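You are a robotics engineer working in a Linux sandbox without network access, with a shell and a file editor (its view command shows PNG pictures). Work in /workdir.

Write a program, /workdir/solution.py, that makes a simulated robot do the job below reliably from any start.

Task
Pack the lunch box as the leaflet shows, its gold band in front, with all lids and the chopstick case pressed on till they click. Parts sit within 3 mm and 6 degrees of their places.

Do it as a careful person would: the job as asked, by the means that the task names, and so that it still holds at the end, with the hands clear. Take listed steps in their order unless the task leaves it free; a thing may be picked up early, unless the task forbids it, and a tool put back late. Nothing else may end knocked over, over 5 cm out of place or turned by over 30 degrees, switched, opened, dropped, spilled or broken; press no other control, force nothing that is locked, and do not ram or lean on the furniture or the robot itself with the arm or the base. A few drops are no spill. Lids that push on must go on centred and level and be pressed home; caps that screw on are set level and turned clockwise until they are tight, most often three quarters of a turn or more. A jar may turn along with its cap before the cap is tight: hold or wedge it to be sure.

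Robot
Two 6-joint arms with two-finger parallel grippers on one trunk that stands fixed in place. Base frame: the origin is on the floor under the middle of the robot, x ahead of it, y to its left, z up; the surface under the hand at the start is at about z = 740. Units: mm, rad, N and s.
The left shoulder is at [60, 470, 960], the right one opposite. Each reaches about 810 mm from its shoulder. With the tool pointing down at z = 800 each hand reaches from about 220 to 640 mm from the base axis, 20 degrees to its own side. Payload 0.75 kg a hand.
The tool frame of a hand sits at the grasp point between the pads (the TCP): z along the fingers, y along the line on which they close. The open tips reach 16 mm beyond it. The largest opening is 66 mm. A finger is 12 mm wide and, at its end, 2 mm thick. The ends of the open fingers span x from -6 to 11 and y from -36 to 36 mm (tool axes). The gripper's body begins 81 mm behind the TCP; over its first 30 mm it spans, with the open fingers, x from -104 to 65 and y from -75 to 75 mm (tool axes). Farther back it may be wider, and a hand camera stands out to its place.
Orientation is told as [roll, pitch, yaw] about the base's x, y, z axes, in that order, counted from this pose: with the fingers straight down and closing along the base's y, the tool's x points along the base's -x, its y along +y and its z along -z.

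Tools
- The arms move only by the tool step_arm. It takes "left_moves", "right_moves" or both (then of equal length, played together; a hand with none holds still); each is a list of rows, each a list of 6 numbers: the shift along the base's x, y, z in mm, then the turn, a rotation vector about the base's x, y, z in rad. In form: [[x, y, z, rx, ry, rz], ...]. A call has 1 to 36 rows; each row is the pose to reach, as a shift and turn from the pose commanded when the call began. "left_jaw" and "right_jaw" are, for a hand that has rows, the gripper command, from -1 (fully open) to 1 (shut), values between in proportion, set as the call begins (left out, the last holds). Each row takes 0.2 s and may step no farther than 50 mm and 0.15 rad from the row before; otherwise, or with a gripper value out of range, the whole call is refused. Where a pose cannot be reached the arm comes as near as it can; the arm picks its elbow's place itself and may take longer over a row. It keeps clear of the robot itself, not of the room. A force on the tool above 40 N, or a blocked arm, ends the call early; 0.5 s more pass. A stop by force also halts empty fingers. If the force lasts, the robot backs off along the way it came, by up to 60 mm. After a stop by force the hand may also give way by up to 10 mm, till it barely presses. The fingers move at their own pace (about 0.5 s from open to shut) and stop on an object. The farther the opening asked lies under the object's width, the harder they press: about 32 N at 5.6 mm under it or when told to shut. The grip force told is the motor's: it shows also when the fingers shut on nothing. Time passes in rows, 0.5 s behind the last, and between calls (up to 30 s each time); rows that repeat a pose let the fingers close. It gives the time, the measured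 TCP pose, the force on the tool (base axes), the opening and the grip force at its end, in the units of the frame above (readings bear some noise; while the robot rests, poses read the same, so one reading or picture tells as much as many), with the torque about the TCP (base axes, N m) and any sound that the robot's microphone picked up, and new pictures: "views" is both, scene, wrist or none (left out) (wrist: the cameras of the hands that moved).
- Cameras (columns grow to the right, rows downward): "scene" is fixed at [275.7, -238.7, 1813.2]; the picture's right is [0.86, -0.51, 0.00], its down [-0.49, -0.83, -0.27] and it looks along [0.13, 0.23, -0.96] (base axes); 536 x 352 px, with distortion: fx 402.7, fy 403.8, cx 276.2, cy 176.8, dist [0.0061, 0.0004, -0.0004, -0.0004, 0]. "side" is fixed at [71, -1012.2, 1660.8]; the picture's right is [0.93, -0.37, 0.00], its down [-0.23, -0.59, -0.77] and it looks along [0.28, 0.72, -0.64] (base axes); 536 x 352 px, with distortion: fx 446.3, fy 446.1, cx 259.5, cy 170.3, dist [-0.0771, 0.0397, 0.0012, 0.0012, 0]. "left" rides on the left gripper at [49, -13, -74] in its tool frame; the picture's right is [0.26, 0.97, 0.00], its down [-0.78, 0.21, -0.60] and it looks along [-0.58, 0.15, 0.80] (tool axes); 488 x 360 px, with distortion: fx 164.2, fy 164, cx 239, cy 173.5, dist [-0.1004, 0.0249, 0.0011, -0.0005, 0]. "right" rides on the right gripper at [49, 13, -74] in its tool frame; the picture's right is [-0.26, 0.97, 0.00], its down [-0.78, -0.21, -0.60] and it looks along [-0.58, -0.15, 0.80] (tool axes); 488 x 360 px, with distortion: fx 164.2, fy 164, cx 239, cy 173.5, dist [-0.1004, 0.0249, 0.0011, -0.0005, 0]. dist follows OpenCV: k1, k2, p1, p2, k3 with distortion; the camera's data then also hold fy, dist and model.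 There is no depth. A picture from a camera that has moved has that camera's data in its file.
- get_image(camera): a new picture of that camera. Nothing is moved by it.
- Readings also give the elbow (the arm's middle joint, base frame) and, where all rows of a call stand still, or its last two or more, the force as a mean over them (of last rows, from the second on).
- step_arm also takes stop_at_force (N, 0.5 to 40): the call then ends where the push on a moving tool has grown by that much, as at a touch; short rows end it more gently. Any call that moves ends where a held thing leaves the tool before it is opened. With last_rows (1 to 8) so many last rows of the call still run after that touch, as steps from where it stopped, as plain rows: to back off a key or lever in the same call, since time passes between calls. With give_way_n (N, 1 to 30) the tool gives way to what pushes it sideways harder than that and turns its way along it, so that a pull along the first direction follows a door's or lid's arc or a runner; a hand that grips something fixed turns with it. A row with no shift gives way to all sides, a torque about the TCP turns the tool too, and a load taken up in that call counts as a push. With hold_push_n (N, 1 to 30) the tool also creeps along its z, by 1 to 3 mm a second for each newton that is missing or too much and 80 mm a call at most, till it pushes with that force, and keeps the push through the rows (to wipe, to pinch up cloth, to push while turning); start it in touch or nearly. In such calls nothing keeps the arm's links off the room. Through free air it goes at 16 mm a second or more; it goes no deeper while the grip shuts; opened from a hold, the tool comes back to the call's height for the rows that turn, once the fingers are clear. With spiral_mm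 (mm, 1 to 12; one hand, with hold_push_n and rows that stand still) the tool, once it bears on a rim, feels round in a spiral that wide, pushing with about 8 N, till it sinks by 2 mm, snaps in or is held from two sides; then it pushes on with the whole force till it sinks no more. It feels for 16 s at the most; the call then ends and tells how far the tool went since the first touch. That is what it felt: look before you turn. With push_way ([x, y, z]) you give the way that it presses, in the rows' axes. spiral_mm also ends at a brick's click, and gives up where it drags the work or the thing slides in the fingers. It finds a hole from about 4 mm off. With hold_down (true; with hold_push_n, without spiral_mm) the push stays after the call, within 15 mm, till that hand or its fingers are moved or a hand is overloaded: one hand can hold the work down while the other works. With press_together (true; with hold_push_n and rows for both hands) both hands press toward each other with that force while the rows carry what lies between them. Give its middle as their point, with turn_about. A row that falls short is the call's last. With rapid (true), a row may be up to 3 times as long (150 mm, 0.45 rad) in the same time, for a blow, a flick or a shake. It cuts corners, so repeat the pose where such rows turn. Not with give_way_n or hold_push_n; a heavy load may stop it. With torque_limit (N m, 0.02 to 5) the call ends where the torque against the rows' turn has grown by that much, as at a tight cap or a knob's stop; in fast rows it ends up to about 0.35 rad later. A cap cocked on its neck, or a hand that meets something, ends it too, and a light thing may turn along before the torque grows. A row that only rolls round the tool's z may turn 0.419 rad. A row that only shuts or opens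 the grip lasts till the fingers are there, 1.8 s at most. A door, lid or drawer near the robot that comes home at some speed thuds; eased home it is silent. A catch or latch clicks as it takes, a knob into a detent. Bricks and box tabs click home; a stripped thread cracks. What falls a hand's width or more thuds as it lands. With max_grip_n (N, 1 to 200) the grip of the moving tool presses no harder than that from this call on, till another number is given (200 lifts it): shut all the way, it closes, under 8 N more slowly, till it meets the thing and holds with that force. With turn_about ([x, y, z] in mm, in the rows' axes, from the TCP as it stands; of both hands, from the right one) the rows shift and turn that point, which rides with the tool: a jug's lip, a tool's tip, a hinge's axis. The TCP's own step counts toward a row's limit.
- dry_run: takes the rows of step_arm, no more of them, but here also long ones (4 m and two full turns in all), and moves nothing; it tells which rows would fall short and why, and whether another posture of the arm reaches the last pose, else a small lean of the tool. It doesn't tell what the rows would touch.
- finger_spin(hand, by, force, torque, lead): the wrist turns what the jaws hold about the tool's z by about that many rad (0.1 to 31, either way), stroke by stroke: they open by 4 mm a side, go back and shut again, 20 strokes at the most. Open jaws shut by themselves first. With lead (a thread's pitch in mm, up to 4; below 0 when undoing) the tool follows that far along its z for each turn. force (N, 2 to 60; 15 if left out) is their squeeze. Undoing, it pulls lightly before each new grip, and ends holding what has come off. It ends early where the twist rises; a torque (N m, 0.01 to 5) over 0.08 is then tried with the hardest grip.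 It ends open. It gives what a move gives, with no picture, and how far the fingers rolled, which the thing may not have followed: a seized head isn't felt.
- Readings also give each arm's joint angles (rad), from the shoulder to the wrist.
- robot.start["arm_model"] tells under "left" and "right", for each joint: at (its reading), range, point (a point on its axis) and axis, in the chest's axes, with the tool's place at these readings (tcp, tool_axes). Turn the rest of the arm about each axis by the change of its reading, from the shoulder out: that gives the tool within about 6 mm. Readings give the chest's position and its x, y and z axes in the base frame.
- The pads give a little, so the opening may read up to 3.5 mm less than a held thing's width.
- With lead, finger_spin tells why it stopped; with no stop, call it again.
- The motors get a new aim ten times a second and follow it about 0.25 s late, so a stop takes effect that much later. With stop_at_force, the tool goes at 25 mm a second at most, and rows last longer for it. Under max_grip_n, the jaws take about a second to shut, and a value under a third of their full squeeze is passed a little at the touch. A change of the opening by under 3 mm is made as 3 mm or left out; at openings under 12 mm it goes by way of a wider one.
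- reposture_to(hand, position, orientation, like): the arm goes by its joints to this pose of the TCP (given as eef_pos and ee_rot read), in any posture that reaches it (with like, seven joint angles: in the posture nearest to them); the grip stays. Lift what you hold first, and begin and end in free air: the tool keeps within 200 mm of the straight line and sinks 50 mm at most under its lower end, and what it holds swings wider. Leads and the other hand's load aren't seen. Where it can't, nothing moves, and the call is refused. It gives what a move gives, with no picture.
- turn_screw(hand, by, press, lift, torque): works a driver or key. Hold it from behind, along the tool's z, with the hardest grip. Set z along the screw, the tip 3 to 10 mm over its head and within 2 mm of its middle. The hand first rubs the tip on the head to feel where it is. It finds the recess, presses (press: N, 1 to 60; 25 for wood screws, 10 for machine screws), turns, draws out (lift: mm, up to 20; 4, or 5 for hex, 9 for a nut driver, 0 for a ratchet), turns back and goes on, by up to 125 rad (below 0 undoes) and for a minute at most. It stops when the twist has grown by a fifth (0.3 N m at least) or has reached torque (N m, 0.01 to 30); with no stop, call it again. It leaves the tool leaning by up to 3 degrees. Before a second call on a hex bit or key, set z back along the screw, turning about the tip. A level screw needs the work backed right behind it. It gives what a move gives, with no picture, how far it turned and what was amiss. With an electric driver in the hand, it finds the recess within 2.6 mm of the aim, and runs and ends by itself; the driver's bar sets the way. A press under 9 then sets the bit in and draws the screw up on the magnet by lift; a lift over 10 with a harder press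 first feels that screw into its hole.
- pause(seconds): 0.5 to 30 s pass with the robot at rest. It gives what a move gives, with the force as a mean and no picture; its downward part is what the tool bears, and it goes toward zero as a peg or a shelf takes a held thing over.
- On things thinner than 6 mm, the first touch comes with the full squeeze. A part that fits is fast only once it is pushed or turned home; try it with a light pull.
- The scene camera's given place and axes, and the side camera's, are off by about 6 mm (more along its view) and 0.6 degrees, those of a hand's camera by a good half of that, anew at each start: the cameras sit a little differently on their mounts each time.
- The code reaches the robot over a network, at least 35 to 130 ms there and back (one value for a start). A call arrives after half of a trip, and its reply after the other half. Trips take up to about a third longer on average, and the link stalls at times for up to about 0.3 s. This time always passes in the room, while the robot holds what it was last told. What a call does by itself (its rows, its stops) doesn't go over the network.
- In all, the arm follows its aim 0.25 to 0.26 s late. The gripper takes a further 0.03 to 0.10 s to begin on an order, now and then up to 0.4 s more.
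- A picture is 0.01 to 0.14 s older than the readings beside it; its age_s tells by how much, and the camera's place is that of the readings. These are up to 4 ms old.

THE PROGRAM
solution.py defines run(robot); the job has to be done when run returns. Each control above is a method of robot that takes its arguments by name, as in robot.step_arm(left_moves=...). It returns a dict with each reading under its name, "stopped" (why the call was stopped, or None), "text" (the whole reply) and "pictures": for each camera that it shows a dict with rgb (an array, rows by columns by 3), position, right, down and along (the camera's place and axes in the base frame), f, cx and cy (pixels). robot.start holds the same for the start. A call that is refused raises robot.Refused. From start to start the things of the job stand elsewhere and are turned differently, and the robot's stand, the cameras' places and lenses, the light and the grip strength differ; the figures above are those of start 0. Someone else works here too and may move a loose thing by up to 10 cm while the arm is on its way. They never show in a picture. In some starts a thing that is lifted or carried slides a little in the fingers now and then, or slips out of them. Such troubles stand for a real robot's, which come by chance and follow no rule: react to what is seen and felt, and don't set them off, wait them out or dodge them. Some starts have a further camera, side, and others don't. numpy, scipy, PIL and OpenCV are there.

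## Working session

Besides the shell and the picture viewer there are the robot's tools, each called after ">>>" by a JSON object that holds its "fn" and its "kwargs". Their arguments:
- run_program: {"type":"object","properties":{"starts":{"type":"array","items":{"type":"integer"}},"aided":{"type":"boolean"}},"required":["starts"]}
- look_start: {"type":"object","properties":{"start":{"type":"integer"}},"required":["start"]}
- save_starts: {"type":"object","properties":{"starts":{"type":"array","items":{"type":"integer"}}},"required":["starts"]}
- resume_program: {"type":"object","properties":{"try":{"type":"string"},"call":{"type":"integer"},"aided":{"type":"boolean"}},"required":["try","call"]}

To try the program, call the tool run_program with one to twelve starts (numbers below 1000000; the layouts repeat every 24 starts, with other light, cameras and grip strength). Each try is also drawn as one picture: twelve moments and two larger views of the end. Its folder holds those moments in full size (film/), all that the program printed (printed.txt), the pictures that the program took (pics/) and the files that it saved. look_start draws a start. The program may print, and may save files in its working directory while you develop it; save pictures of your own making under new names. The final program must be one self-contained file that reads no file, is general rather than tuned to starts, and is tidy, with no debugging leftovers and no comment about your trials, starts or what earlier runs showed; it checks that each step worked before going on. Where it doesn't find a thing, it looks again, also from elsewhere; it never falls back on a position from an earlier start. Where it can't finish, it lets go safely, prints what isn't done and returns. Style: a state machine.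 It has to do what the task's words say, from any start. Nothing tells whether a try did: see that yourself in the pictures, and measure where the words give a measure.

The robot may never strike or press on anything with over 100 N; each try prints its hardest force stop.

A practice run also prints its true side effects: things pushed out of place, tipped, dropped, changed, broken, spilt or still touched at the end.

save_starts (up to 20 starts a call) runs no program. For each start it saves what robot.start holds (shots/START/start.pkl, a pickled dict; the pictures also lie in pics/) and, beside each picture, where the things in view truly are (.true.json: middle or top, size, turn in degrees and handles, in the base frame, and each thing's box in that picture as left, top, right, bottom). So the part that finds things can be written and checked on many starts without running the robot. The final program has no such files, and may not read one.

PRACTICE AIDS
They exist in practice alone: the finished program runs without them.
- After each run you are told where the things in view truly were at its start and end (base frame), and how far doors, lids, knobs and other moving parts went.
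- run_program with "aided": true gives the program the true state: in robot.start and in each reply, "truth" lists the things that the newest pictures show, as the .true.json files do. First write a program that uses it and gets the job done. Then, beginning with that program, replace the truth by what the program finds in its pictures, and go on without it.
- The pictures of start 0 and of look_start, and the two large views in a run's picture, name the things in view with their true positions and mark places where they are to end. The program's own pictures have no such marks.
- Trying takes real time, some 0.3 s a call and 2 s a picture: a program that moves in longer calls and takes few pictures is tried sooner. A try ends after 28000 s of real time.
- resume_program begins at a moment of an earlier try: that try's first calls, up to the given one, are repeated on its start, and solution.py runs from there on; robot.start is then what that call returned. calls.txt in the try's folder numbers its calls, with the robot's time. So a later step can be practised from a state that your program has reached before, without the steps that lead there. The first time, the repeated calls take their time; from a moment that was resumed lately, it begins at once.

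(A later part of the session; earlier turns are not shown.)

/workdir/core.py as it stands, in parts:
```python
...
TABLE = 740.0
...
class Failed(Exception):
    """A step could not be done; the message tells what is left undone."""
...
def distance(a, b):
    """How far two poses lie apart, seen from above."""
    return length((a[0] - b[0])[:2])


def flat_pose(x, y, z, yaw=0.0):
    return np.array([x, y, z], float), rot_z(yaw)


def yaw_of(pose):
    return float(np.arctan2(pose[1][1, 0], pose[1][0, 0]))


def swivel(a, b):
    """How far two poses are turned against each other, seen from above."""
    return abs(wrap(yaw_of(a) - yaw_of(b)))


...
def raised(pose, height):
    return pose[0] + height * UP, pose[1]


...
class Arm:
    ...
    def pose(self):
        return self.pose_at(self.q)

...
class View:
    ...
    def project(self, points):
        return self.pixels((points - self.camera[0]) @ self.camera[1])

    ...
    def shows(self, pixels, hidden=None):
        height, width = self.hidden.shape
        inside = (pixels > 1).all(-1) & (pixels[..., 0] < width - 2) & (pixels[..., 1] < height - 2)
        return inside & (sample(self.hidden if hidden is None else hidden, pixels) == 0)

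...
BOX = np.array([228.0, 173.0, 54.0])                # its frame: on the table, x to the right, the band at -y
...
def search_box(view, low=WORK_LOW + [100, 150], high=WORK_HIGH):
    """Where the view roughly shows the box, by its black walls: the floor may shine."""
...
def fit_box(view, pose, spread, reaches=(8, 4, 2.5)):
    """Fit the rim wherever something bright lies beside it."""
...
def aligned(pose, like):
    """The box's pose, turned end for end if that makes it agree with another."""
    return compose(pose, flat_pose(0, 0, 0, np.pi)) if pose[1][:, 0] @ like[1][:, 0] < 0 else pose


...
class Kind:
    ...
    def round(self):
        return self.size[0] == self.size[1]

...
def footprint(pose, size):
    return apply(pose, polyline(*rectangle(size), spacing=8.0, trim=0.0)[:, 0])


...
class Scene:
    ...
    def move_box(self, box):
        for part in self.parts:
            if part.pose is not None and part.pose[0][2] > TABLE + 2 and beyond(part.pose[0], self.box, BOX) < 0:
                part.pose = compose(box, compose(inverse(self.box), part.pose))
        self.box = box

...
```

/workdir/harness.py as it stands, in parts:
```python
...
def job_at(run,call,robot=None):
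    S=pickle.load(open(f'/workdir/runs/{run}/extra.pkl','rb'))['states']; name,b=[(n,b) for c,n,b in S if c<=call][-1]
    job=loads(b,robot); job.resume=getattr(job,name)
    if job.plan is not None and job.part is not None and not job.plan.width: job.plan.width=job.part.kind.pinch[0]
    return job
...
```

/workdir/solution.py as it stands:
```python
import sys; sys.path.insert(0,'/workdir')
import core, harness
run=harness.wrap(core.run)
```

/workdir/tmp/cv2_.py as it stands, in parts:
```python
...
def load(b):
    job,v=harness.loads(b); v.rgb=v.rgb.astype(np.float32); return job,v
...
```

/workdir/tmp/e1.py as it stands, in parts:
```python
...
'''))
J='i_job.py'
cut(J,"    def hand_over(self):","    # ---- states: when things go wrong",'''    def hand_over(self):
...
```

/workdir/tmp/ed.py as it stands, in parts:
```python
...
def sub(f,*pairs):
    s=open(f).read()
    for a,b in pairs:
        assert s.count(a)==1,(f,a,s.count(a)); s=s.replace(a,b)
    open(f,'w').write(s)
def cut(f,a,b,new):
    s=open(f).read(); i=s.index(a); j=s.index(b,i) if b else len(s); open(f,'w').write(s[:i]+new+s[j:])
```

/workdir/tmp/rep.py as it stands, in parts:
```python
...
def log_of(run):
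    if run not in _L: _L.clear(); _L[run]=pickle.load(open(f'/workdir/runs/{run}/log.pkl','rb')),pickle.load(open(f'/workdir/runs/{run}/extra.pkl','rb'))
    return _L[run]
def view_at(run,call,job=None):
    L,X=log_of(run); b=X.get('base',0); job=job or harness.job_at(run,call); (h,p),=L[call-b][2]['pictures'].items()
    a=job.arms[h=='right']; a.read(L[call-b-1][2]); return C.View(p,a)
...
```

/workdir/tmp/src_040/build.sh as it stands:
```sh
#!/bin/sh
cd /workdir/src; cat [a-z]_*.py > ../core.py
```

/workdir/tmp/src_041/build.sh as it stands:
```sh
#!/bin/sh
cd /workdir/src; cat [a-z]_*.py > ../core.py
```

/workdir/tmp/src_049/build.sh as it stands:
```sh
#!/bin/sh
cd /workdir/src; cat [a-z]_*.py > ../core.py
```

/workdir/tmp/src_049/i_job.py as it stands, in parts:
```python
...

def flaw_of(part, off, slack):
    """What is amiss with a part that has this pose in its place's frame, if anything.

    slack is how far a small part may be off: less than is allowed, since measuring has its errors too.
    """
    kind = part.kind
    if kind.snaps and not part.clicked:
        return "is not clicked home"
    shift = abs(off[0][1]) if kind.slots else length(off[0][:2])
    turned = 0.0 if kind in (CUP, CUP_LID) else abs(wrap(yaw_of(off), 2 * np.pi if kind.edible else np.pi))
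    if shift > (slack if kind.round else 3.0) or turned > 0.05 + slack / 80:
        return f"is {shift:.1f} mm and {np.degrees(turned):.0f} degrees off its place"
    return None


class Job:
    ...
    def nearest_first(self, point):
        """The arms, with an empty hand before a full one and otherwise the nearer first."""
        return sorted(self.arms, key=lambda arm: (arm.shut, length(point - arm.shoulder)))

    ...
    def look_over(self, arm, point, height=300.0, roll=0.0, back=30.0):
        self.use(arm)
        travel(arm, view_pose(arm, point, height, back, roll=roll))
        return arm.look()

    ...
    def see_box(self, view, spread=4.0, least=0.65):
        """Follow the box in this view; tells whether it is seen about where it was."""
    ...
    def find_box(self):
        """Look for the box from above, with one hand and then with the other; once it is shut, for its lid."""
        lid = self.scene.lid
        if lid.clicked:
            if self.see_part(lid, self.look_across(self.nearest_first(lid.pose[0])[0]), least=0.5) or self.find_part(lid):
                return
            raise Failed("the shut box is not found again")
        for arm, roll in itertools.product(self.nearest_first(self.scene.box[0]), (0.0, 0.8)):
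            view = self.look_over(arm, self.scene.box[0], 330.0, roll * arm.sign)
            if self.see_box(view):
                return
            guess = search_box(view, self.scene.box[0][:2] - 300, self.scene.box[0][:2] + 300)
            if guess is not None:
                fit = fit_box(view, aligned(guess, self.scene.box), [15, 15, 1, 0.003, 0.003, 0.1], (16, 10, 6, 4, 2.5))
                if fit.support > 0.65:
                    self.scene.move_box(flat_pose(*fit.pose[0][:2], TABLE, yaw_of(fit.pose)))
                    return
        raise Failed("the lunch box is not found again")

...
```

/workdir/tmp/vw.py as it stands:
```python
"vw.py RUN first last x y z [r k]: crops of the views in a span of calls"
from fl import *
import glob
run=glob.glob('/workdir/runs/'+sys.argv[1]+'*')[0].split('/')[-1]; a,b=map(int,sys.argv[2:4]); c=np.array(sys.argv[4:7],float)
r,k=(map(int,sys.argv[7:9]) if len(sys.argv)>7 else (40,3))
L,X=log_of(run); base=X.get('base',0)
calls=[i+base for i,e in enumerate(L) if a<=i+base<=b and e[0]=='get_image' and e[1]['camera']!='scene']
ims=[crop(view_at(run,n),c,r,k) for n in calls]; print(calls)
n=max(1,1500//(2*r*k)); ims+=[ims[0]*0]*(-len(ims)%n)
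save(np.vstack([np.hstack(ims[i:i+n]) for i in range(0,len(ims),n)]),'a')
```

```bash
cd /workdir; cat tmp/rep.py; cat src/c_view.py | sed -n 1,290p
```

```text
"replay helpers: Views from logs"
import sys; sys.path.insert(0,'/workdir')
import pickle, numpy as np, cv2
import core as C
from geo import save, grid, load
np.set_printoptions(suppress=True,precision=2,linewidth=170)
class Fake:
    def __init__(s,start): s.start=start
def arms_of(start): return {h:C.Arm(Fake(start),h) for h in ('left','right')}
def views_of(run):
    L=pickle.load(open(f'/workdir/runs/{run}/log.pkl','rb')); A=arms_of(L[0][2]); V=[]
    try:
        X=pickle.load(open(f'/workdir/runs/{run}/extra.pkl','rb'))
        for a,c in zip(A.values(),X['cal']):
            a.offset,a.mount=c[:2]
            if len(c)>2: a.base=c[2]
        A['left'].X=X
    except (FileNotFoundError,KeyError): pass
    for i,e in enumerate(L):
        r=e[2]
        if 'left_eef_pos' in r:
            for a in A.values(): a.read(r)
        for c,p in (r.get('pictures') or {}).items():
            if c in A: v=C.View(p,A[c]); v.i=i; V.append(v)
    for a in A.values():
        W=[v for v in V if v.arm is a]
        a.tint=C.tint_of(W[:12])
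    return L,A,V
def draw(v,pts=(),k=1,mask=True,gamma=.8):
    im=255*(v.rgb/255)**gamma
    if mask: im[v.hidden>0]=im[v.hidden>0]*.8+[0,0,50]
    im=cv2.resize(im.clip(0,255).astype(np.uint8),None,fx=k,fy=k,interpolation=cv2.INTER_CUBIC)
    for X,c in pts:
        for u in v.project(np.array(X).reshape(-1,3)): cv2.circle(im,tuple(int(round((x+.5)*k-.5)) for x in u),1 if k>1 else 0,c,-1)
    return im
import harness, builtins
builtins.say=lambda *a: None
_L={}
def log_of(run):
    if run not in _L: _L.clear(); _L[run]=pickle.load(open(f'/workdir/runs/{run}/log.pkl','rb')),pickle.load(open(f'/workdir/runs/{run}/extra.pkl','rb'))
    return _L[run]
def view_at(run,call,job=None):
    L,X=log_of(run); b=X.get('base',0); job=job or harness.job_at(run,call); (h,p),=L[call-b][2]['pictures'].items()
    a=job.arms[h=='right']; a.read(L[call-b-1][2]); return C.View(p,a)
def truth_at(run,call):
    L,X=log_of(run); return L[call-X.get('base',0)][2]['truth']
# ---------------------------------------------------------------- pictures

# A finger's outline as the camera sees it, and corners of its hull; y counts from the pad.
FINGER_OUTLINE = np.array([[-24.1, 5.85, -45.0], [-2.2, -0.1, 16.0], [7.9, 0.1, 16.0], [15.2, 17.55, -22.0]])
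FINGER_HULLS = (np.vstack([FINGER_OUTLINE, [[-27, 6, -58], [-27, 26, -58], [0, 7, -75]]]),
                np.array([[15, 3, -22], [15, 17.5, -22], [24, 23, -40], [32, 27, -54], [32, 6, -54], [24, 27, -72],
                          [-14, 6, -75], [-27, 26, -58]]))


def camera_pose(picture):
    axes = np.array([picture["right"], picture["down"], picture["along"]], float).T
    return np.array(picture["position"], float), Rotation.from_matrix(axes).as_matrix()


def sample(image, pixels):
    return map_coordinates(image, [pixels[..., 1], pixels[..., 0]], order=1, mode="nearest")


class View:
    """A hand camera's picture with the arm's readings, so that it follows each new calibration."""

    def __init__(self, picture, arm):
        self.arm, self.q, self.width = arm, arm.q, arm.width
        self.rgb = np.asarray(picture["rgb"], np.float32)
        self.focal = np.array([picture["f"], picture.get("fy", picture["f"])])
        self.centre = np.array([picture["cx"], picture["cy"]]) - 0.5
        self.distortion = np.array(picture.get("dist", np.zeros(5)), float)
        self.features = {}
        self.update()

    def update(self):
        self.tool = self.arm.pose_at(self.q)
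        self.camera = compose(self.tool, self.arm.mount)
        self.hidden = np.zeros(self.rgb.shape[:2], np.float32)
        for side, hull in itertools.product((1, -1), FINGER_HULLS):
            self.hide(apply(self.tool, (hull + [0, self.width / 2, 0]) * [1, side, 1]), self.hidden)
        self.hidden[-40:] = 1

    def hide(self, corners, mask, margin=3):
        """Mark in a mask the part of the picture that a convex body with these corners covers."""
        local = (corners - self.camera[0]) @ self.camera[1]
        hull = cv2.convexHull((local[:, :2] / np.maximum(local[:, 2:], 2.0)).astype(np.float32))[:, 0]
        rim = (hull[:, None] + np.linspace(0, 1, 40)[:, None] * (np.roll(hull, -1, 0) - hull)[:, None]).reshape(-1, 2)
        polygon = self.pixels(np.c_[rim, np.ones(len(rim))]).round().astype(np.int32)
        cv2.fillPoly(mask, [polygon], 1.0)
        cv2.polylines(mask, [polygon], True, 1.0, 2 * margin)

    def project(self, points):
        return self.pixels((points - self.camera[0]) @ self.camera[1])

    def pixels(self, local):
        depth = np.maximum(local[..., 2], np.hypot(local[..., 0], local[..., 1]) / 2.6 + 1e-6)
        x, y = local[..., 0] / depth, local[..., 1] / depth
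        k1, k2, p1, p2, k3 = self.distortion
        r2 = x * x + y * y
        gain = 1 + r2 * (k1 + r2 * (k2 + r2 * k3))
        return np.stack([x * gain + 2 * p1 * x * y + p2 * (r2 + 2 * x * x),
                         y * gain + p1 * (r2 + 2 * y * y) + 2 * p2 * x * y], -1) * self.focal + self.centre

    def shows(self, pixels, hidden=None):
        height, width = self.hidden.shape
        inside = (pixels > 1).all(-1) & (pixels[..., 0] < width - 2) & (pixels[..., 1] < height - 2)
        return inside & (sample(self.hidden if hidden is None else hidden, pixels) == 0)

    def darkness(self):
        return -cv2.GaussianBlur(self.rgb.mean(2), (0, 0), 0.6) / 120

    def colours(self):
        """Red, green and blue, with the table at about one in each."""
        if "colours" not in self.features:
            rgb = cv2.GaussianBlur(self.rgb, (0, 0), 0.6) / self.arm.tint
            pale = (np.ptp(rgb, axis=2) < 0.15 * rgb.mean(2)) & (self.hidden == 0)
            level = np.clip(np.percentile(np.r_[rgb[pale].mean(1), 150.0], 80), 130.0, 220.0)
            self.features["colours"] = np.moveaxis(rgb / level, 2, 0).astype(np.float32)
        return self.features["colours"]

    def hues(self):
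        """Logarithms of red over green and of blue over green."""
        red, green, blue = self.colours() + 0.025
        return np.log(red / green), np.log(blue / green)


def polyline(corners, outward, spacing=5.0, trim=2.0):
    """Points along straight edges, with their directions and a way out of the body for each."""
    rows = []
    for (a, b), out in zip(corners, outward):
        a, b = np.array(a, float), np.array(b, float)
        size = length(b - a)
        for t in np.linspace(trim, size - trim, max(2, int(size / spacing))):
            rows.append([a + (b - a) * t / size, (b - a) / size, out])
    return np.array(rows, float).reshape(-1, 3, 3)


def block_outline(low, high, eye, feet=True, spacing=5.0):
    """The silhouette of a block between two corners, seen from eye; without feet, its top edges alone."""
    low, high = np.array(low, float), np.array(high, float)
    edges, outward = [], []
    for axis, (s, t) in itertools.product(range(3), itertools.product((-1, 1), repeat=2)):
        u, v = (axis + 1) % 3, (axis + 2) % 3
        out = np.zeros(3)
        out[u], out[v] = s, t
        a, b = np.where(out > 0, high, low), np.where(out < 0, low, high)
        if (s * (eye[u] - a[u]) > 0) != (t * (eye[v] - a[v]) > 0) and (feet or out[2] > 0):
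            edges.append((a, b))
            outward.append(out)
    return polyline(edges, outward, spacing)


def hull_outline(corners, eye, spacing=2.5):
    """The silhouette of a convex body with these corners, seen from eye."""
    middle = corners.mean(0)
    along = (middle - eye) / length(middle - eye)
    right = np.cross(along, np.eye(3)[abs(along).argmin()])
    rays = corners - eye
    flat = rays @ np.array([right, np.cross(along, right)]).T / (rays @ along)[:, None]
    starts = corners[cv2.convexHull(flat.astype(np.float32), returnPoints=False)[:, 0]]
    edges = np.roll(starts, -1, 0) - starts
    sizes = np.linalg.norm(np.cross(edges, along), axis=1)
    ends = np.cumsum(sizes)
    ticks = np.arange(spacing / 2, ends[-1], spacing)
    which = np.searchsorted(ends, ticks)
    points = starts[which] + edges[which] * (1 - (ends[which] - ticks) / sizes[which])[:, None]
    return np.stack([points, edges[which] / sizes[which, None], (points - middle) / 10], 1)


def lathe(*profile):
    """Corners of a body of revolution, from (radius, height) pairs."""
    angles = np.linspace(0, 2 * np.pi, 60, endpoint=False)
    return np.array([[radius * np.cos(a), radius * np.sin(a), height] for radius, height in profile for a in angles])


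def block(size, foot=0.0):
    """Corners of a block that stands on its frame's origin, or on a foot of this height."""
    return np.array(list(itertools.product((-size[0] / 2, size[0] / 2), (-size[1] / 2, size[1] / 2), (foot, size[2]))))


def rounded(corners, radius):
    """Corners of a body's top that reaches this far beyond these points."""
    dome = lathe(*((radius * np.cos(angle), radius * np.sin(angle)) for angle in np.linspace(0, np.pi / 2, 5)))[::5]
    return (corners[:, None] + dome).reshape(-1, 3)


@dataclass
class Fit:
    pose: tuple
    information: np.ndarray     # about a step of the pose
    support: float              # share of the outline in view that lies on an edge
    count: int                  # points that do


@dataclass
class Sight:
    """Edges of a body to be looked for in a view."""
    view: View
    image: np.ndarray           # falls across them on the way out of the body
    outline: callable           # the eye's place -> their points, in the body's axes
    hidden: np.ndarray = None   # where not to look, if not just behind the fingers
    sense: str = "falls"        # what the image does on them: "falls", "peaks", or "steps" either way

    def find(self, pose, reach, least):
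        """For each point of the outline, the nearby place where the image shows such an edge most clearly."""
        view, outline = self.view, self.outline(apply(inverse(pose), self.view.camera[0]))
        points = apply(pose, outline[:, 0])
        pixels = view.project(points)
        along = view.project(points + 0.5 * outline[:, 1] @ pose[1].T) - pixels
        normals = along[:, ::-1] * [1, -1] / (np.linalg.norm(along, axis=1, keepdims=True) + 1e-9)
        out = view.project(points + 0.5 * outline[:, 2] @ pose[1].T) - pixels
        normals *= np.sign((out * normals).sum(1))[:, None]
        steps = np.arange(-reach - 1, reach + 1.01, 0.5)
        probes = pixels[:, None] + steps[:, None] * normals[:, None]
        profile, shown = sample(self.image, probes), view.shows(probes, self.hidden)
        fall = profile[:, :-2] - profile[:, 2:]
        fall = {"falls": fall, "peaks": profile[:, 1:-1], "steps": abs(fall)}[self.sense] * (shown[:, :-2] & shown[:, 2:])
        best = np.clip((fall * (1 - 0.4 * abs(steps[1:-1]) / reach)).argmax(1), 1, fall.shape[1] - 2)
        before, peak, after = (fall[np.arange(len(best)), best + k] for k in (-1, 0, 1))
        shift = steps[1:-1][best] + np.clip(0.25 * (before - after) / np.minimum(before - 2 * peak + after, -1e-6), -.5, .5)
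        found = (peak > least) & (before > 0) & (after > 0)
        targets = pixels + shift[:, None] * normals
        return view, outline[found, 0], normals[found], targets[found], int(shown[:, len(steps) // 2].sum())


def fit_outline(sights, pose, spread, reaches=(8, 4, 2.5), least=0.08, roughness=0.4, pivot=(0, 0, 0)):
    """Move a body's pose till its outline lies on the edges in these sights.

    spread is how far the given pose may be off at the pivot, along and about its own axes.  reaches are the
    widths searched, in pixels; roughness is how far true edges stray.
    """
    axes = np.kron(np.eye(2), pose[1])
    axes[3:, :3] = np.cross(pose[1], pivot)
    guess, prior = pose, axes / np.square(spread) @ axes.T
    information, errors, shown = np.zeros((6, 6)), np.zeros(0), 0
    for reach in reaches:
        edges = [sight.find(pose, reach, least) for sight in sights]
        shown = sum(edge[4] for edge in edges)

        def misses(trial):
            return np.concatenate([((view.project(apply(trial, points)) - targets) * normals).sum(1)
                                   for view, points, normals, targets, _ in edges])
        errors = misses(pose)
        slope = np.array([(misses(nudged(pose, 1e-4 * e)) - errors) / 1e-4 for e in np.eye(6)]).T
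        for width in np.geomspace(reach, max(roughness, reach / 6), 6):
            weights = 1 / (1 + (errors / (2 * width)) ** 2) ** 2 / (2 * max(roughness, width / 3)) ** 2
            information = slope.T @ (slope * weights[:, None])
            pull = slope.T @ (weights * errors) + prior @ difference(pose, guess)
            pose = nudged(pose, -np.linalg.solve(information + prior, pull))
            errors = misses(pose)
    count = int((abs(errors) < 2 * roughness).sum())
    return Fit(pose, information, count / max(shown, 1), count)


def finger_outline(width):
    edges, outward = [], []
    for side in (1, -1):
        corners = (FINGER_OUTLINE + [0, width / 2, 0]) * [1, side, 1]
        edges += zip(corners[:-1], corners[1:])
        outward += [[-1, -side, 0], [0, -side, 1], [1, side, 1]]
    return polyline(edges, outward, spacing=2.5)


def fit_mount(views):
    """How the camera sits on the hand, from the open fingers against the brightest of many backgrounds."""
    view = views[0]
    image = np.percentile([v.darkness() for v in views], 15, axis=0).astype(np.float32)
    sight = Sight(view, image, lambda eye: finger_outline(view.width), hidden=np.zeros_like(image))
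    guesses = [compose(view.tool, (np.array(shift), np.eye(3))) for shift in itertools.product((0.0, 7.0, -7.0), repeat=3)]
    fit = max((fit_outline([sight], guess, [6] * 3 + [0.003] * 3, (20, 12, 6, 3, 2), least=0.04, roughness=0.25)
               for guess in guesses), key=lambda fit: fit.count)
    if fit.support < 0.6:
        raise Failed("the fingers are not seen by their camera")
    return compose(inverse(fit.pose), view.camera)


def grid_points(low, high, cell, height):
    """Points of a level grid: rows along x, columns along y."""
    x, y = np.meshgrid(np.arange(low[0], high[0], cell), np.arange(low[1], high[1], cell), indexing="ij")
    return np.stack([x, y, np.full_like(x, height, float)], -1)


def mosaic(views, feature, points, steepest=0.95):
    """A feature's mean at these points over the views that show them from steeply enough above, and where any does."""
    total, weights = np.zeros(points.shape[:2], np.float32), np.zeros(points.shape[:2], np.float32)
    for view in views:
        pixels = view.project(points).astype(np.float32)
        rays = points - view.camera[0]
        distance = np.linalg.norm(rays, axis=-1)
        weight = (view.shows(pixels) & (-rays[..., 2] > np.cos(steepest) * distance)) * (-rays[..., 2] / distance) ** 4
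        total += weight * cv2.remap(feature(view), pixels[..., 0], pixels[..., 1], cv2.INTER_LINEAR)
        weights += weight
    return total / (weights + 1e-9), weights > 0


def search(views, feature, size, height, low, high, round_shape=False, known=(), hollow=False):
    """Level places where a rectangle or disc of this size is high in a feature and its surround low.

    Of a hollow one only the rim counts.  known lists (middle, radius) of discs to leave out.
    Gives (contrast, pose) pairs, the best first.
    """
    gap, cell, steepest = (26.0, 5.0, 1.1) if hollow else (5.0, 3.0, 0.95)
    points = grid_points(low, high, cell, height)
    values, shown = mosaic(views, feature, points, steepest)
    for middle, radius in known:
        shown &= np.linalg.norm((points - middle)[..., :2], axis=-1) > radius
    values, shown = values * shown, shown.astype(np.float32)
    border = 8.0 + 0.06 * min(size)
    half = int((np.hypot(*size) / 2 + gap + border) / cell) + 1
    offsets = np.stack(np.meshgrid(*[np.arange(-half, half + 1) * cell] * 2, indexing="ij"), -1)
    turns = [0.0] if round_shape else np.arange(0, np.pi, np.pi / (45 if hollow or size[0] > 3 * size[1] else 18))
    scores = []
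    for yaw in turns:
        local = abs(offsets @ rot_z(yaw)[:2, :2])
        beyond = np.linalg.norm(local, axis=-1) - size[0] / 2 if round_shape else (local - np.array(size) / 2).max(-1)
        body = abs(beyond + 2) < 6 if hollow else beyond <= -min(gap, min(size) / 8)
        means, enough = [], True
        for zone, least in ((body, 0.55), ((beyond > gap) & (beyond < gap + border), 0.45)):
            kernel = (zone / zone.sum()).astype(np.float32)
            share = cv2.filter2D(shown, -1, kernel, borderType=cv2.BORDER_CONSTANT)
            means.append(cv2.filter2D(values, -1, kernel, borderType=cv2.BORDER_CONSTANT) / (share + 0.05))
            enough = enough & (share > least)
        scores.append(np.where(enough, means[0] - means[1], -1.0))
    best, which = np.max(scores, 0), np.argmax(scores, 0)
    found = []
    while best.max() > 0.1 and len(found) < 8:
        spot = np.unravel_index(best.argmax(), best.shape)
        pose = points[spot], rot_z(turns[which[spot]])
        found.append((float(best[spot]), pose))
        best[(abs((points - pose[0]) @ pose[1])[..., :2] < np.array(size) / 2 + 22).all(-1)] = -1
    return found
```

```bash
cd /workdir/tmp; python vw.py 049_start214 364 371 317 -199 790 240 1
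```

```text
[366, 370]
```

View /workdir/tmp/a.png

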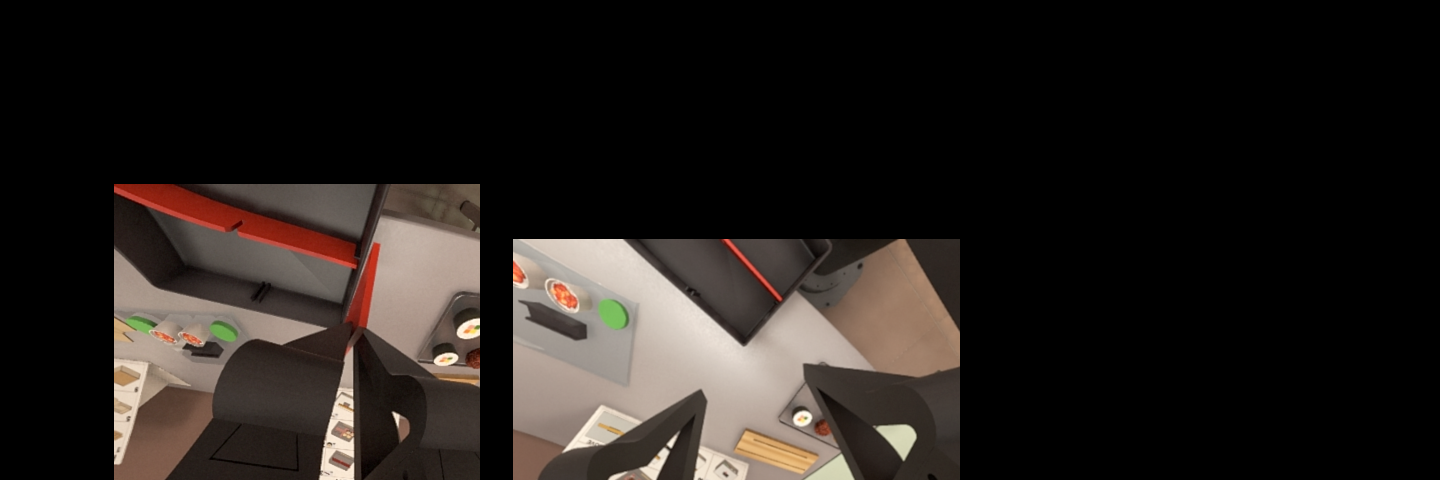

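```bash
cd /workdir; sed -n 110,200p src/d_box.py; sed -n 1,113p src/a_base.py; cat tmp/ed.py
```

```text
    if arm.pose[1][2, 2] > -0.4 or abs(arm.q[3]) > 1.7:
        arm.swing(hub_pose(arm))
    here = arm.pose
    start, end = (raised(p, max(height - p[0][2], 0.0)) for p in (here, pose))
    stops = [start, end]
    if min(arm.margin(arm.pose_at(q)) for q in arm.line(start, end, pace)) < 0:
        hub = np.array([330.0, 250.0 * arm.sign, max(height, 900.0)])
        stops[1:1] = [(hub, start[1]), (hub, end[1])]
    arm.move(*stops, pose, pace=pace)


def find_box(arms):
    """Where the box roughly is, by the cameras of hands that are not yet calibrated."""
    for y, x in itertools.product((0.0, -150.0, 150.0), (520.0, 400.0)):
        for arm in arms:
            travel(arm, view_pose(arm, np.array([x, y, TABLE]), 420.0, back=220.0))
            box = search_box(arm.look())
            travel(arm, rest_pose(arm))
            if box is not None:
                return box
    raise Failed("the lunch box is not found")


def aligned(pose, like):
    """The box's pose, turned end for end if that makes it agree with another."""
    return compose(pose, flat_pose(0, 0, 0, np.pi)) if pose[1][:, 0] @ like[1][:, 0] < 0 else pose


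def tint_of(views):
    """The camera's colour cast, from the bright and pale things that it shows."""
    rgb = np.concatenate([view.rgb[view.hidden == 0][::7] for view in views])
    grey = rgb.mean(1)
    chosen = (grey > 110) & (rgb.max(1) < 245) & (np.ptp(rgb, axis=1) < 0.3 * grey) & (rgb[:, 1] < rgb[:, ::2].mean(1) * 1.07)
    return np.median(rgb[chosen] / grey[chosen, None], 0)


def calibrate_arms(arms):
    """Look at the box from all round with each hand, and calibrate.  Gives the box's pose and the views."""
    box = find_box(arms)
    sightings = []
    for arm in arms:
        views = []
        for height, back, aside, roll in ((390, 60, 0, 0.0), (330, 40, 70, 0.9), (300, 0, 0, 1.7), (370, 0, -50, 2.5),
                                          (330, 230, -60, 0.7), (400, 280, 60, -0.6), (270, 80, -40, -0.2),
                                          (340, 40, -80, -1.0), (290, 0, 20, -1.7), (380, 60, 50, -2.5)):
            travel(arm, view_pose(arm, box[0] + 40 * UP, height, back, aside, roll))
            views.append(arm.look())
        travel(arm, rest_pose(arm))
        arm.tint = tint_of(views)
        sightings += views
    return solve_calibration(arms, sightings, box), sightings


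def solve_calibration(arms, views, box):
    """Calibrate from these views of the box, leaving out those whose rim does not fit."""
    fingers = [fit_mount([view for view in views if view.arm is arm]) for arm in arms]
    for stage in range(3):
        if stage == 0:
            for arm, mount in zip(arms, fingers):
                arm.mount = mount
        sightings = []
        for view in views:
            view.update()
            if stage == 0:
                guess = search_box(view, box[0][:2] - 260, box[0][:2] + 260)
                if guess is None:
                    continue
                fit = fit_box(view, aligned(guess, box), [15, 15, 8, 0.06, 0.06, 0.1], (16, 10, 6, 4, 2.5))
            else:
                fit = fit_box(view, box, [5, 5, 4, 0.02, 0.02, 0.02])
            if fit.support > 0.75 and fit.count > 40:
                sightings.append((view, fit))
        if any(sum(view.arm is arm for view, _ in sightings) < 4 for arm in arms):
            raise Failed("the arms cannot be calibrated on the box")
        box = calibrate(arms, fingers, sightings, box)
    for view in views:
        view.update()
    for arm in arms:
        arm.level(box[0], 0.0)
    return box


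"""Pack the lunch box as its leaflet shows.

The hand cameras first calibrate both arms against the box rim and the fingertips.  A state machine then
brings the box within reach of both arms and works through the leaflet, measuring each part just before it
is taken and again after it is put down.  Units are mm, rad and N; a pose is a pair (position, rotation).
"""
import contextlib
import itertools
from dataclasses import dataclass, replace

import cv2
import numpy as np
from scipy.ndimage import map_coordinates
from scipy.optimize import least_squares
from scipy.spatial.distance import cdist
from scipy.spatial.transform import Rotation

TABLE = 740.0
UP = np.array([0.0, 0.0, 1.0])


class Failed(Exception):
    """A step could not be done; the message tells what is left undone."""


class Stopped(Exception):
    """A move was cut short: the hand met something, or lost what it held."""


# ---------------------------------------------------------------- geometry

def turn(vector):
    """Rotation matrix of a rotation vector."""
    return cv2.Rodrigues(np.array(vector, float))[0]


def turn_of(matrix):
    """Rotation vector of a rotation matrix."""
    return Rotation.from_matrix(matrix).as_rotvec()


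def rot_z(angle):
    c, s = np.cos(angle), np.sin(angle)
    return np.array([[c, -s, 0.0], [s, c, 0.0], [0.0, 0.0, 1.0]])


def rot_y(angle):
    c, s = np.cos(angle), np.sin(angle)
    return np.array([[c, 0.0, s], [0.0, 1.0, 0.0], [-s, 0.0, c]])


def wrap(angle, period=2 * np.pi):
    return (angle + period / 2) % period - period / 2


def length(vector):
    return float(np.linalg.norm(vector))


def distance(a, b):
    """How far two poses lie apart, seen from above."""
    return length((a[0] - b[0])[:2])


def flat_pose(x, y, z, yaw=0.0):
    return np.array([x, y, z], float), rot_z(yaw)


def yaw_of(pose):
    return float(np.arctan2(pose[1][1, 0], pose[1][0, 0]))


def swivel(a, b):
    """How far two poses are turned against each other, seen from above."""
    return abs(wrap(yaw_of(a) - yaw_of(b)))


def compose(a, b):
    return a[0] + a[1] @ b[0], a[1] @ b[1]


def inverse(a):
    return -a[1].T @ a[0], a[1].T


def apply(pose, points):
    return pose[0] + np.asarray(points, float) @ pose[1].T


def nudged(pose, step):
    """The pose shifted by step[:3] and turned about its own origin by step[3:], in the outer axes."""
    return pose[0] + step[:3], turn(step[3:]) @ pose[1]


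def difference(a, b):
    """The step that nudges pose b into pose a."""
    return np.r_[a[0] - b[0], turn_of(a[1] @ b[1].T)]


def raised(pose, height):
    return pose[0] + height * UP, pose[1]


def backed(tool, way):
    """A tool pose drawn back along the fingers."""
    return tool[0] - way * tool[1][:, 2], tool[1]


def hand_turn(yaw, lean=0.0):
    """Fingers down with the camera's side toward yaw; lean tips the hand over toward the camera's side."""
    return rot_z(yaw) @ rot_y(lean) @ np.diag([1.0, -1.0, -1.0])


import os
os.chdir('/workdir/src')
def sub(f,*pairs):
    s=open(f).read()
    for a,b in pairs:
        assert s.count(a)==1,(f,a,s.count(a)); s=s.replace(a,b)
    open(f,'w').write(s)
def cut(f,a,b,new):
    s=open(f).read(); i=s.index(a); j=s.index(b,i) if b else len(s); open(f,'w').write(s[:i]+new+s[j:])
```

```bash
cd /workdir; cat src/f_scene.py
```

```text
# ---------------------------------------------------------------- what stands where

TRAY, HOLDER = (215.0, 165.0, 11.0), (226.0, 85.0, 14.0)
RIBS, CLIP = (13.0, 13.0, 44.0), (70.0, 28.0, 35.0)
LID_TOP = 11.0


def beyond(points, pose, size, is_round=False):
    """How far points lie outside the footprint of a block or cylinder."""
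    local = abs((points - pose[0]) @ pose[1])[..., :2]
    return np.linalg.norm(local, axis=-1) - size[0] / 2 if is_round else (local - np.array(size[:2]) / 2).max(-1)


def footprint(pose, size):
    return apply(pose, polyline(*rectangle(size), spacing=8.0, trim=0.0)[:, 0])


def rectangle(size, height=0.0):
    """The edges of a level rectangle, and their ways out."""
    corners = np.array([[1, 1, 0], [-1, 1, 0], [-1, -1, 0], [1, -1, 0]]) * [size[0] / 2, size[1] / 2, 0] + height * UP
    return list(zip(corners, np.roll(corners, -1, 0))), [[0, 1, 0], [-1, 0, 0], [0, -1, 0], [1, 0, 0]]


def sides(pose, size, thickness):
    """(pose, size, round) of the four walls of an open block."""
    walls = []
    for axis, side in itertools.product((0, 1), (1, -1)):
        wall, middle = np.array(size), np.zeros(3)
        wall[axis], middle[axis] = thickness, side * (size[axis] - thickness) / 2
        walls.append((compose(pose, flat_pose(*middle)), wall, False))
    return walls


def banded(box, views):
    """The box's pose, turned end for end if need be so that the gold band is on its -y wall."""
    points = np.array([[x, -BOX[1] / 2, z] for x in range(-40, 41, 10) for z in range(14, 45, 5)], float)

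    def gold(pose):
        facing = [view for view in views if apply(inverse(pose), view.camera[0])[1] < -BOX[1] / 2 - 60]
        values = [sample(yellowness(view), view.project(apply(pose, points))).mean() for view in facing
                  if view.shows(view.project(apply(pose, points))).mean() > 0.7]
        return np.median(values) if values else 0.03
    return max(box, compose(box, flat_pose(0, 0, 0, np.pi)), key=gold)


def table_edge(views):
    """The x of the table's front edge before the robot."""
    points = grid_points((150.0, -300.0), (420.0, 200.0), 3.0, TABLE)
    values, shown = mosaic(views, lambda view: ramp(view.colours()[2], 0.4, 0.75), points)
    profile = np.array([np.percentile(row[seen], 65) if seen.sum() > 10 else 0.0 for row, seen in zip(values, shown)])
    return points[(profile[4:] - profile[:-4]).argmax() + 2, 0, 0]


class Scene:
    """The box, the parts and the things that they lie on."""

    def __init__(self, box, views):
        self.box = banded(box, views)
        self.edge = table_edge(views)
        self.parts = leaflet()
        self.lid = self.of(BOX_LID)[0]
        self.tray = self.holder = None

    def of(self, *kinds):
        return [part for part in self.parts if part.kind in kinds]

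    def place_of(self, part):
        """Where a part is to go: on its base as that stands, or with its base once they are joined."""
        if part.base is None:
            return compose(self.box, part.place)
        return compose(self.place_of(part.base) if part.clicked and part.kind is CUP_LID else part.base.pose, part.place)

    def put(self, part, pose):
        """Note a part's new pose; what it is clicked onto comes along."""
        if part.clicked and part is self.lid:
            self.move_box(aligned(compose(pose, inverse(part.place)), self.box))
        part.pose = pose
        if part.clicked and part.kind is CUP_LID:
            part.base.pose = compose(pose, inverse(part.place))

    def is_in_box(self, part):
        return part.kind not in (BOX_LID, CASE) and beyond(part.pose[0], self.box, BOX) < 0

    def twins(self, part, pose):
        """The parts of the same small kind that stand near this pose, and could blur a part's outline there."""
        return [other for other in self.of(part.kind) if other is not part and other.pose is not None
                and distance(other.pose, pose) < 120]

    def move_box(self, box):
        for part in self.parts:
            if part.pose is not None and part.pose[0][2] > TABLE + 2 and beyond(part.pose[0], self.box, BOX) < 0:
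                part.pose = compose(box, compose(inverse(self.box), part.pose))
        self.box = box

    def slide_tray(self, way):
        """Note that the tray and its foods have gone this far along it, toward the end with the croquettes."""
        shift = -way * self.tray[1][:, 0]
        self.tray = self.tray[0] + shift, self.tray[1]
        for part in self.of(CROQUETTE, CHICKEN, RICE):
            part.pose = part.pose[0] + shift, part.pose[1]

    def ground(self, part, point):
        """The height at which a part rests here."""
        kind, lid = part.kind, self.lid.pose
        if part.clicked and part is self.lid:
            return lid[0][2]
        if kind.snaps and (part.base is None or part.base.packed):
            seat = compose(part.base.pose if part.base else self.box, part.place)[0]
            if length((point - seat)[:2]) < 14:
                return seat[2] + kind.proud * (not part.clicked)
        if kind is not BOX_LID and lid is not None and beyond(point, lid, BOX_LID.size) < 0:
            return lid[0][2] + LID_TOP
        if beyond(point, self.box, BOX) < 0:
            return TABLE + (WALL if kind.round or kind.slots else BOX[2])
        if self.tray is None:
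            return TABLE + 4.0 * (kind.slots or kind.edible)
        return TABLE + 4.0 * (beyond(point, self.tray, TRAY) < 0 or beyond(point, self.holder, HOLDER) < 0)

    def locate(self, part, views, low=WORK_LOW, high=WORK_HIGH):
        """Where the views most clearly show a part of this one's kind that is none of the others, if anywhere."""
        kind, best = part.kind, (0.0, None)
        others = [other for other in self.parts if other is not part and other.pose is not None
                  and other.kind is not BOX_LID and other is not part.base
                  and not (other.packed and kind in (BOX_LID, CASE))]
        known = [(other.pose[0], kind.patch[0] / 2 + 2) for other in others if other.kind is kind]
        height = kind.patch[2] + (TABLE + 4 if part.pose is None else self.ground(part, part.pose[0]))
        for contrast, pose in search(views, kind.colour, kind.patch[:2], height, low, high, kind.round, known):
            pose = np.r_[pose[0][:2], self.ground(part, pose[0])], pose[1]
            if contrast < 0.35 or contrast + 0.9 < best[0] or kind is BOX_LID and pose[0][0] < self.edge + 30:
                continue
            if any(beyond(pose[0], other.pose, other.kind.size, other.kind.round) < 8 for other in others):
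                continue
            nearest = sorted((view for view in views if view.shows(view.project(apply(pose, kind.corners))).mean() > 0.6),
                             key=lambda view: length((view.camera[0] - pose[0]) * [1, 1, 0.5]))[:7]
            fits = [fit_part(kind, [view], pose, (8.0, 0.3, 1e-3, 0.1), (10, 6, 4, 2.5), self.twins(part, pose))
                    for view in nearest]
            say('cand', kind.name, round(contrast, 2), pose[0], [(round(fit.support, 2), fit.count) for fit in fits]) #dbg
            clear = [upright(kind, fit.pose, pose[0][2]) for fit in fits
                     if fit.support > (0.52 if kind is CUP else 0.65) and fit.count >= 15]
            worth = contrast + np.mean(sorted(fit.support for fit in fits)[-3:]) if len(clear) > len(fits) / 4 else 0.0
            if worth > best[0]:
                best = worth, nudged(pose, np.median([difference(fit, pose) for fit in clear], 0))
        return best[1]

    def find_all(self, views):
        """Find the parts not yet found; tells whether all now are."""
        for part in self.parts:
            if part.pose is None:
                part.pose = self.locate(part, views)
        if any(part.pose is None for part in self.parts):
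            return False
        self.place_supports()
        return True

    def place_supports(self):
        """The tray and the holder, from what stands in them.  The foods lie square to their tray."""
        long, short = (part.pose for part in self.of(LONG_DIVIDER, SHORT_DIVIDER))
        self.holder = flat_pose(*(long[0] + short[0])[:2] / 2, TABLE, yaw_of(long))
        foods = self.of(CROQUETTE, CHICKEN, RICE)
        centres = np.array([part.pose[0] for part in foods])
        along = centres[4:].mean(0) - centres[:2].mean(0)
        self.tray = flat_pose(*centres.mean(0)[:2], TABLE, np.arctan2(along[1], along[0]))
        for part in foods:
            part.pose = part.pose[0], self.tray[1]

    def solids(self, without=(), walls=True):
        """(pose, size, round) of all that a hand could run into."""
        solids = [(self.tray, TRAY[:2] + (4.0,), False), (self.holder, HOLDER, False)] + sides(self.tray, TRAY, 3.0)
        if walls:
            solids += sides(self.box, BOX, WALL)
            solids += [(pose, RIBS, False) for pose, _, _ in sides(self.box, BOX - 4, WALL)]
        for part in self.parts:
            if part is self.lid and part not in without:
                solids += [(part.pose, BOX_LID.size[:2] + (LID_TOP,), False), (part.pose, CLIP, False)]
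            elif part not in without:
                solids.append((part.pose, part.kind.size, part.kind.round))
        return solids

    def top(self, without=()):
        return max(pose[0][2] + size[2] for pose, size, _ in self.solids(without))


def clearance(points, solids):
    """The least distance from these points to the table and to the solids that stand on it."""
    least = points[:, 2].min() - TABLE
    for pose, size, is_round in solids:
        low = points[points[:, 2] < pose[0][2] + size[2] + least]
        if len(low):
            least = min(least, np.maximum(beyond(low, pose, size, is_round), low[:, 2] - pose[0][2] - size[2]).min())
    return least
```

```bash
cd /workdir/tmp; cat > bx.py <<'E'
from rep import *
import glob
rows=[]
for run in sorted(x.split('/')[-1] for p in ('049','041') for x in glob.glob(f'/workdir/runs/{p}_*')):
    L,X=log_of(run); S=X['states']
    for i,(n,k,r) in enumerate(L):
        if n!='get_image' or i<100: continue
        st=[s for c,s,b in S if c<=i][-1]
        (h,p),=r['pictures'].items()
        if p['position'][2]<975: continue
        t=[t for t in r['truth'] if t['name']=='lunch box']
        if not t or t[0]['tilt']>1: continue
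        job=harness.job_at(run,i)
        if job.scene.lid.clicked or job.part is job.scene.lid: continue
        v=view_at(run,i,job); t=t[0]
        true=C.flat_pose(*t['centre'][:2],740,np.radians(t['yaw']))
        g=C.search_box(v,true[0][:2]-300,true[0][:2]+300)
        ts=v.shows(v.project(C.footprint(C.raised(true,54),C.BOX+30))).mean()
        if g is None: rows.append((run,i,st,ts,None)); continue
        f=C.fit_box(v,C.aligned(g,true),[15,15,1,.003,.003,.1],(16,10,6,4,2.5))
        sh=v.shows(v.project(C.footprint(C.raised(f.pose,54),C.BOX+30))).mean()
        rows.append((run,i,st,ts,(C.distance(f.pose,true),np.degrees(C.swivel(f.pose,true)),f.support,f.count,sh,p['position'][2])))
pickle.dump(rows,open('bx.pkl','wb'))
E
time python bx.py; python - <<'E'
import pickle,numpy as np
R=pickle.load(open('/workdir/tmp/bx.pkl','rb')); print(len(R),sum(r[4] is None for r in R))
ok=[r for r in R if r[4] and r[4][2]>.65]
bad=[r for r in ok if r[4][0]>12 or r[4][1]>5]
print(len(ok),len(bad))
for r in sorted(bad,key=lambda r:-r[4][4])[:25]: print(r[:3],round(r[3],2),np.round(r[4],2))
g=[r for r in ok if r not in bad]
for st in set(r[2] for r in R):
    a=[r for r in R if r[2]==st and r[4] and r[4][5]>1040]
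    if a: print(st,len(a),np.percentile([r[4][4] for r in a],[0,10,50]).round(2),np.percentile([r[4][2] for r in a],[0,10,50]).round(2),np.percentile([r[4][3] for r in a],[0,10,50]))
print([ (r[:3],round(r[3],2)) for r in R if r[4] is None and r[3]>.85][:30])
E
```

```text
339 18
290 5
('049_start214', 668, 'search_fallen') 0.72 [4.383e+01 9.038e+01 6.800e-01 4.800e+01 6.500e-01 9.878e+02]
('049_start214', 674, 'search_fallen') 0.49 [3.933e+01 8.966e+01 7.000e-01 4.000e+01 5.400e-01 9.752e+02]
('049_start214', 370, 'put_back') 0.51 [3.9840e+01 8.9750e+01 9.8000e-01 5.5000e+01 4.8000e-01 1.0642e+03]
('049_start209', 389, 'approach') 0.11 [1.5842e+02 8.2100e+01 7.2000e-01 1.3000e+01 3.9000e-01 9.7920e+02]
('049_start210', 440, 'approach') 0.11 [1.6072e+02 7.5310e+01 7.1000e-01 1.2000e+01 3.9000e-01 9.7820e+02]
fetch_box 3 [0.61 0.63 0.71] [0.93 0.95 0.99] [71.  74.4 88. ]
search_part 8 [0.77 0.77 0.8 ] [0.94 0.94 0.98] [87. 87. 89.]
level_box 16 [0.75 0.75 0.77] [0.86 0.91 0.95] [75.  76.  88.5]
carry 4 [0.77 0.79 0.82] [0.91 0.92 0.94] [84.  86.4 97.5]
search_fallen 5 [0.78 0.79 0.8 ] [0.88 0.88 0.91] [66.  75.6 91. ]
put_back 3 [0.48 0.51 0.62] [0.96 0.97 0.98] [55.  58.8 74. ]
approach 2 [0.75 0.75 0.76] [0.96 0.96 0.97] [88.  88.3 89.5]
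[]
real	1m34.292s
user	1m32.328s
sys	0m1.693s
```

```bash
cd /workdir/tmp; python - <<'E'
from ed import *
cut('i_job.py','''        for arm, roll in itertools.product(self.nearest_first(self.scene.box[0]), (0.0, 0.8)):''','''        raise Failed("the lunch box is not found again")''',
'''        box, height = self.scene.box, 330.0
        for arm, roll in itertools.product(self.nearest_first(box[0]), (0.0, 0.0, 0.8, -0.8)):
            view = self.look_over(arm, box[0], height, roll * arm.sign)
            if box is self.scene.box and self.see_box(view):
                return
            guess, height = search_box(view, box[0][:2] - 300, box[0][:2] + 300), 390.0
            if guess is not None:
                fit = fit_box(view, aligned(guess, self.scene.box), [15, 15, 1, 0.003, 0.003, 0.1], (16, 10, 6, 4, 2.5))
                say('box found', fit.pose[0], np.degrees(yaw_of(fit.pose)), round(fit.support, 2), shows_whole_box(view, fit.pose)) #dbg
                box = flat_pose(*fit.pose[0][:2], TABLE, yaw_of(fit.pose))
                if fit.support > 0.75 and shows_whole_box(view, box):
                    self.scene.move_box(box)
                    return
''')
sub('i_job.py',('''"""Look for the box from above, with one hand and then with the other; once it is shut, for its lid."""''','''"""Look for the box from above with either hand, each time where it last showed; once it is shut, for its lid."""'''),
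('''def flaw_of(part, off, slack):''','''def shows_whole_box(view, box):
    """Whether the view shows enough to tell the box's length from its width; a corner alone fits either way."""
    return view.shows(view.project(footprint(raised(box, BOX[2]), BOX + 30))).mean() > 0.72


def flaw_of(part, off, slack):'''))
E
cd ..; sh src/build.sh; cat tmp/rs.sh; sh tmp/rs.sh 049_start214 366; grep -n "^3[56][0-9]" runs/049_start214/calls.txt | sed -n 12,22p | cut -c1-140
```

```text
#!/bin/sh
# rs.sh RUN CALL [python expr for f]
cat > /workdir/solution.py <<P
import sys; sys.path.insert(0,'/workdir')
import core, harness
run=harness.resumed('$1',$2${3:+,$3})
P
361:361 671.8 s step_arm
362:362 673.6 s step_arm
363:363 679.1 s step_arm
364:364 680.7 s step_arm
365:365 681.8 s pause
366:366 681.9 s get_image
367:367 686.3 s step_arm
368:368 689.7 s step_arm
369:369 690.8 s pause
```

```bash
cd /workdir; sh tmp/rs.sh 049_start214 362; cat solution.py
```

```text
import sys; sys.path.insert(0,'/workdir')
import core, harness
run=harness.resumed('049_start214',362)
```

>>> {"fn": "resume_program", "kwargs": {"try": "049_start214", "call": 362, "aided": true}}

```text
start 214: the program ran to its end; ended at 2758 s after 1212 calls; force stops 0; side effects: none; picture: runs/050_start214/film.png
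truly, at the start (base frame, mm): lunch box middle [562.0, -126.0, 767.0], turned -94.0 degrees; long divider middle [630.0, 140.0, 767.0], turned -80.0 degrees; short divider middle [583.0, 132.0, 767.0], turned -80.0 degrees; small croquette middle [376.0, 221.0, 757.0], turned -83.0 degrees; small croquette middle [456.0, 231.0, 757.0], turned -83.0 degrees; chicken bite middle [385.0, 153.0, 760.0], turned -83.0 degrees; chicken bite middle [465.0, 162.0, 760.0], turned -83.0 degrees; rice roll slice middle [393.0, 86.0, 755.0], turned -83.0 degrees; rice roll slice middle [473.0, 96.0, 755.0], turned -83.0 degrees; kimchi cup middle [352.0, -110.0, 754.0], turned 65.0 degrees; kimchi cup middle [418.0, -31.0, 754.0], turned 118.0 degrees; cup lid middle [423.0, -109.0, 745.0], turned -96.0 degrees; cup lid middle [362.0, -230.0, 745.0], turned -100.0 degrees; lunch box lid middle [571.0, -396.0, 757.0], turned -82.0 degrees; chopstick case middle [379.0, -426.0, 749.0], turned -71.0 degrees; steel food tray middle [425.0, 159.0, 745.0], turned -83.0 degrees
truly, at the end (base frame, mm): lunch box middle [383.0, -97.0, 767.0], turned -96.0 degrees; long divider middle [382.0, -98.0, 767.0], turned -96.0 degrees; short divider middle [382.0, -97.0, 767.0], turned -6.0 degrees; small croquette middle [428.0, -71.0, 757.0], turned -96.0 degrees; small croquette middle [431.0, -21.0, 757.0], turned -95.0 degrees; chicken bite middle [422.0, -130.0, 760.0], turned -96.0 degrees; chicken bite middle [417.0, -182.0, 760.0], turned -95.0 degrees; rice roll slice middle [344.0, -62.0, 755.0], turned -95.0 degrees; rice roll slice middle [349.0, -12.0, 755.0], turned -96.0 degrees; kimchi cup middle [339.0, -123.0, 758.0], turned 110.0 degrees; kimchi cup middle [332.0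, -175.0, 758.0], turned 165.0 degrees; cup lid middle [339.0, -123.0, 771.0], turned -11.0 degrees; cup lid middle [332.0, -175.0, 771.0], turned -65.0 degrees; lunch box lid middle [383.0, -97.0, 804.0], turned -95.0 degrees; chopstick case middle [383.0, -97.0, 824.0], turned 84.0 degrees; steel food tray middle [425.0, 159.0, 745.0], turned -83.0 degrees
truly, parts that move: pizza box lid flap turns from 90 (shut) to 0 (open) degrees: 0 at the start, 0 to 0 on the way, 0 at the end
```

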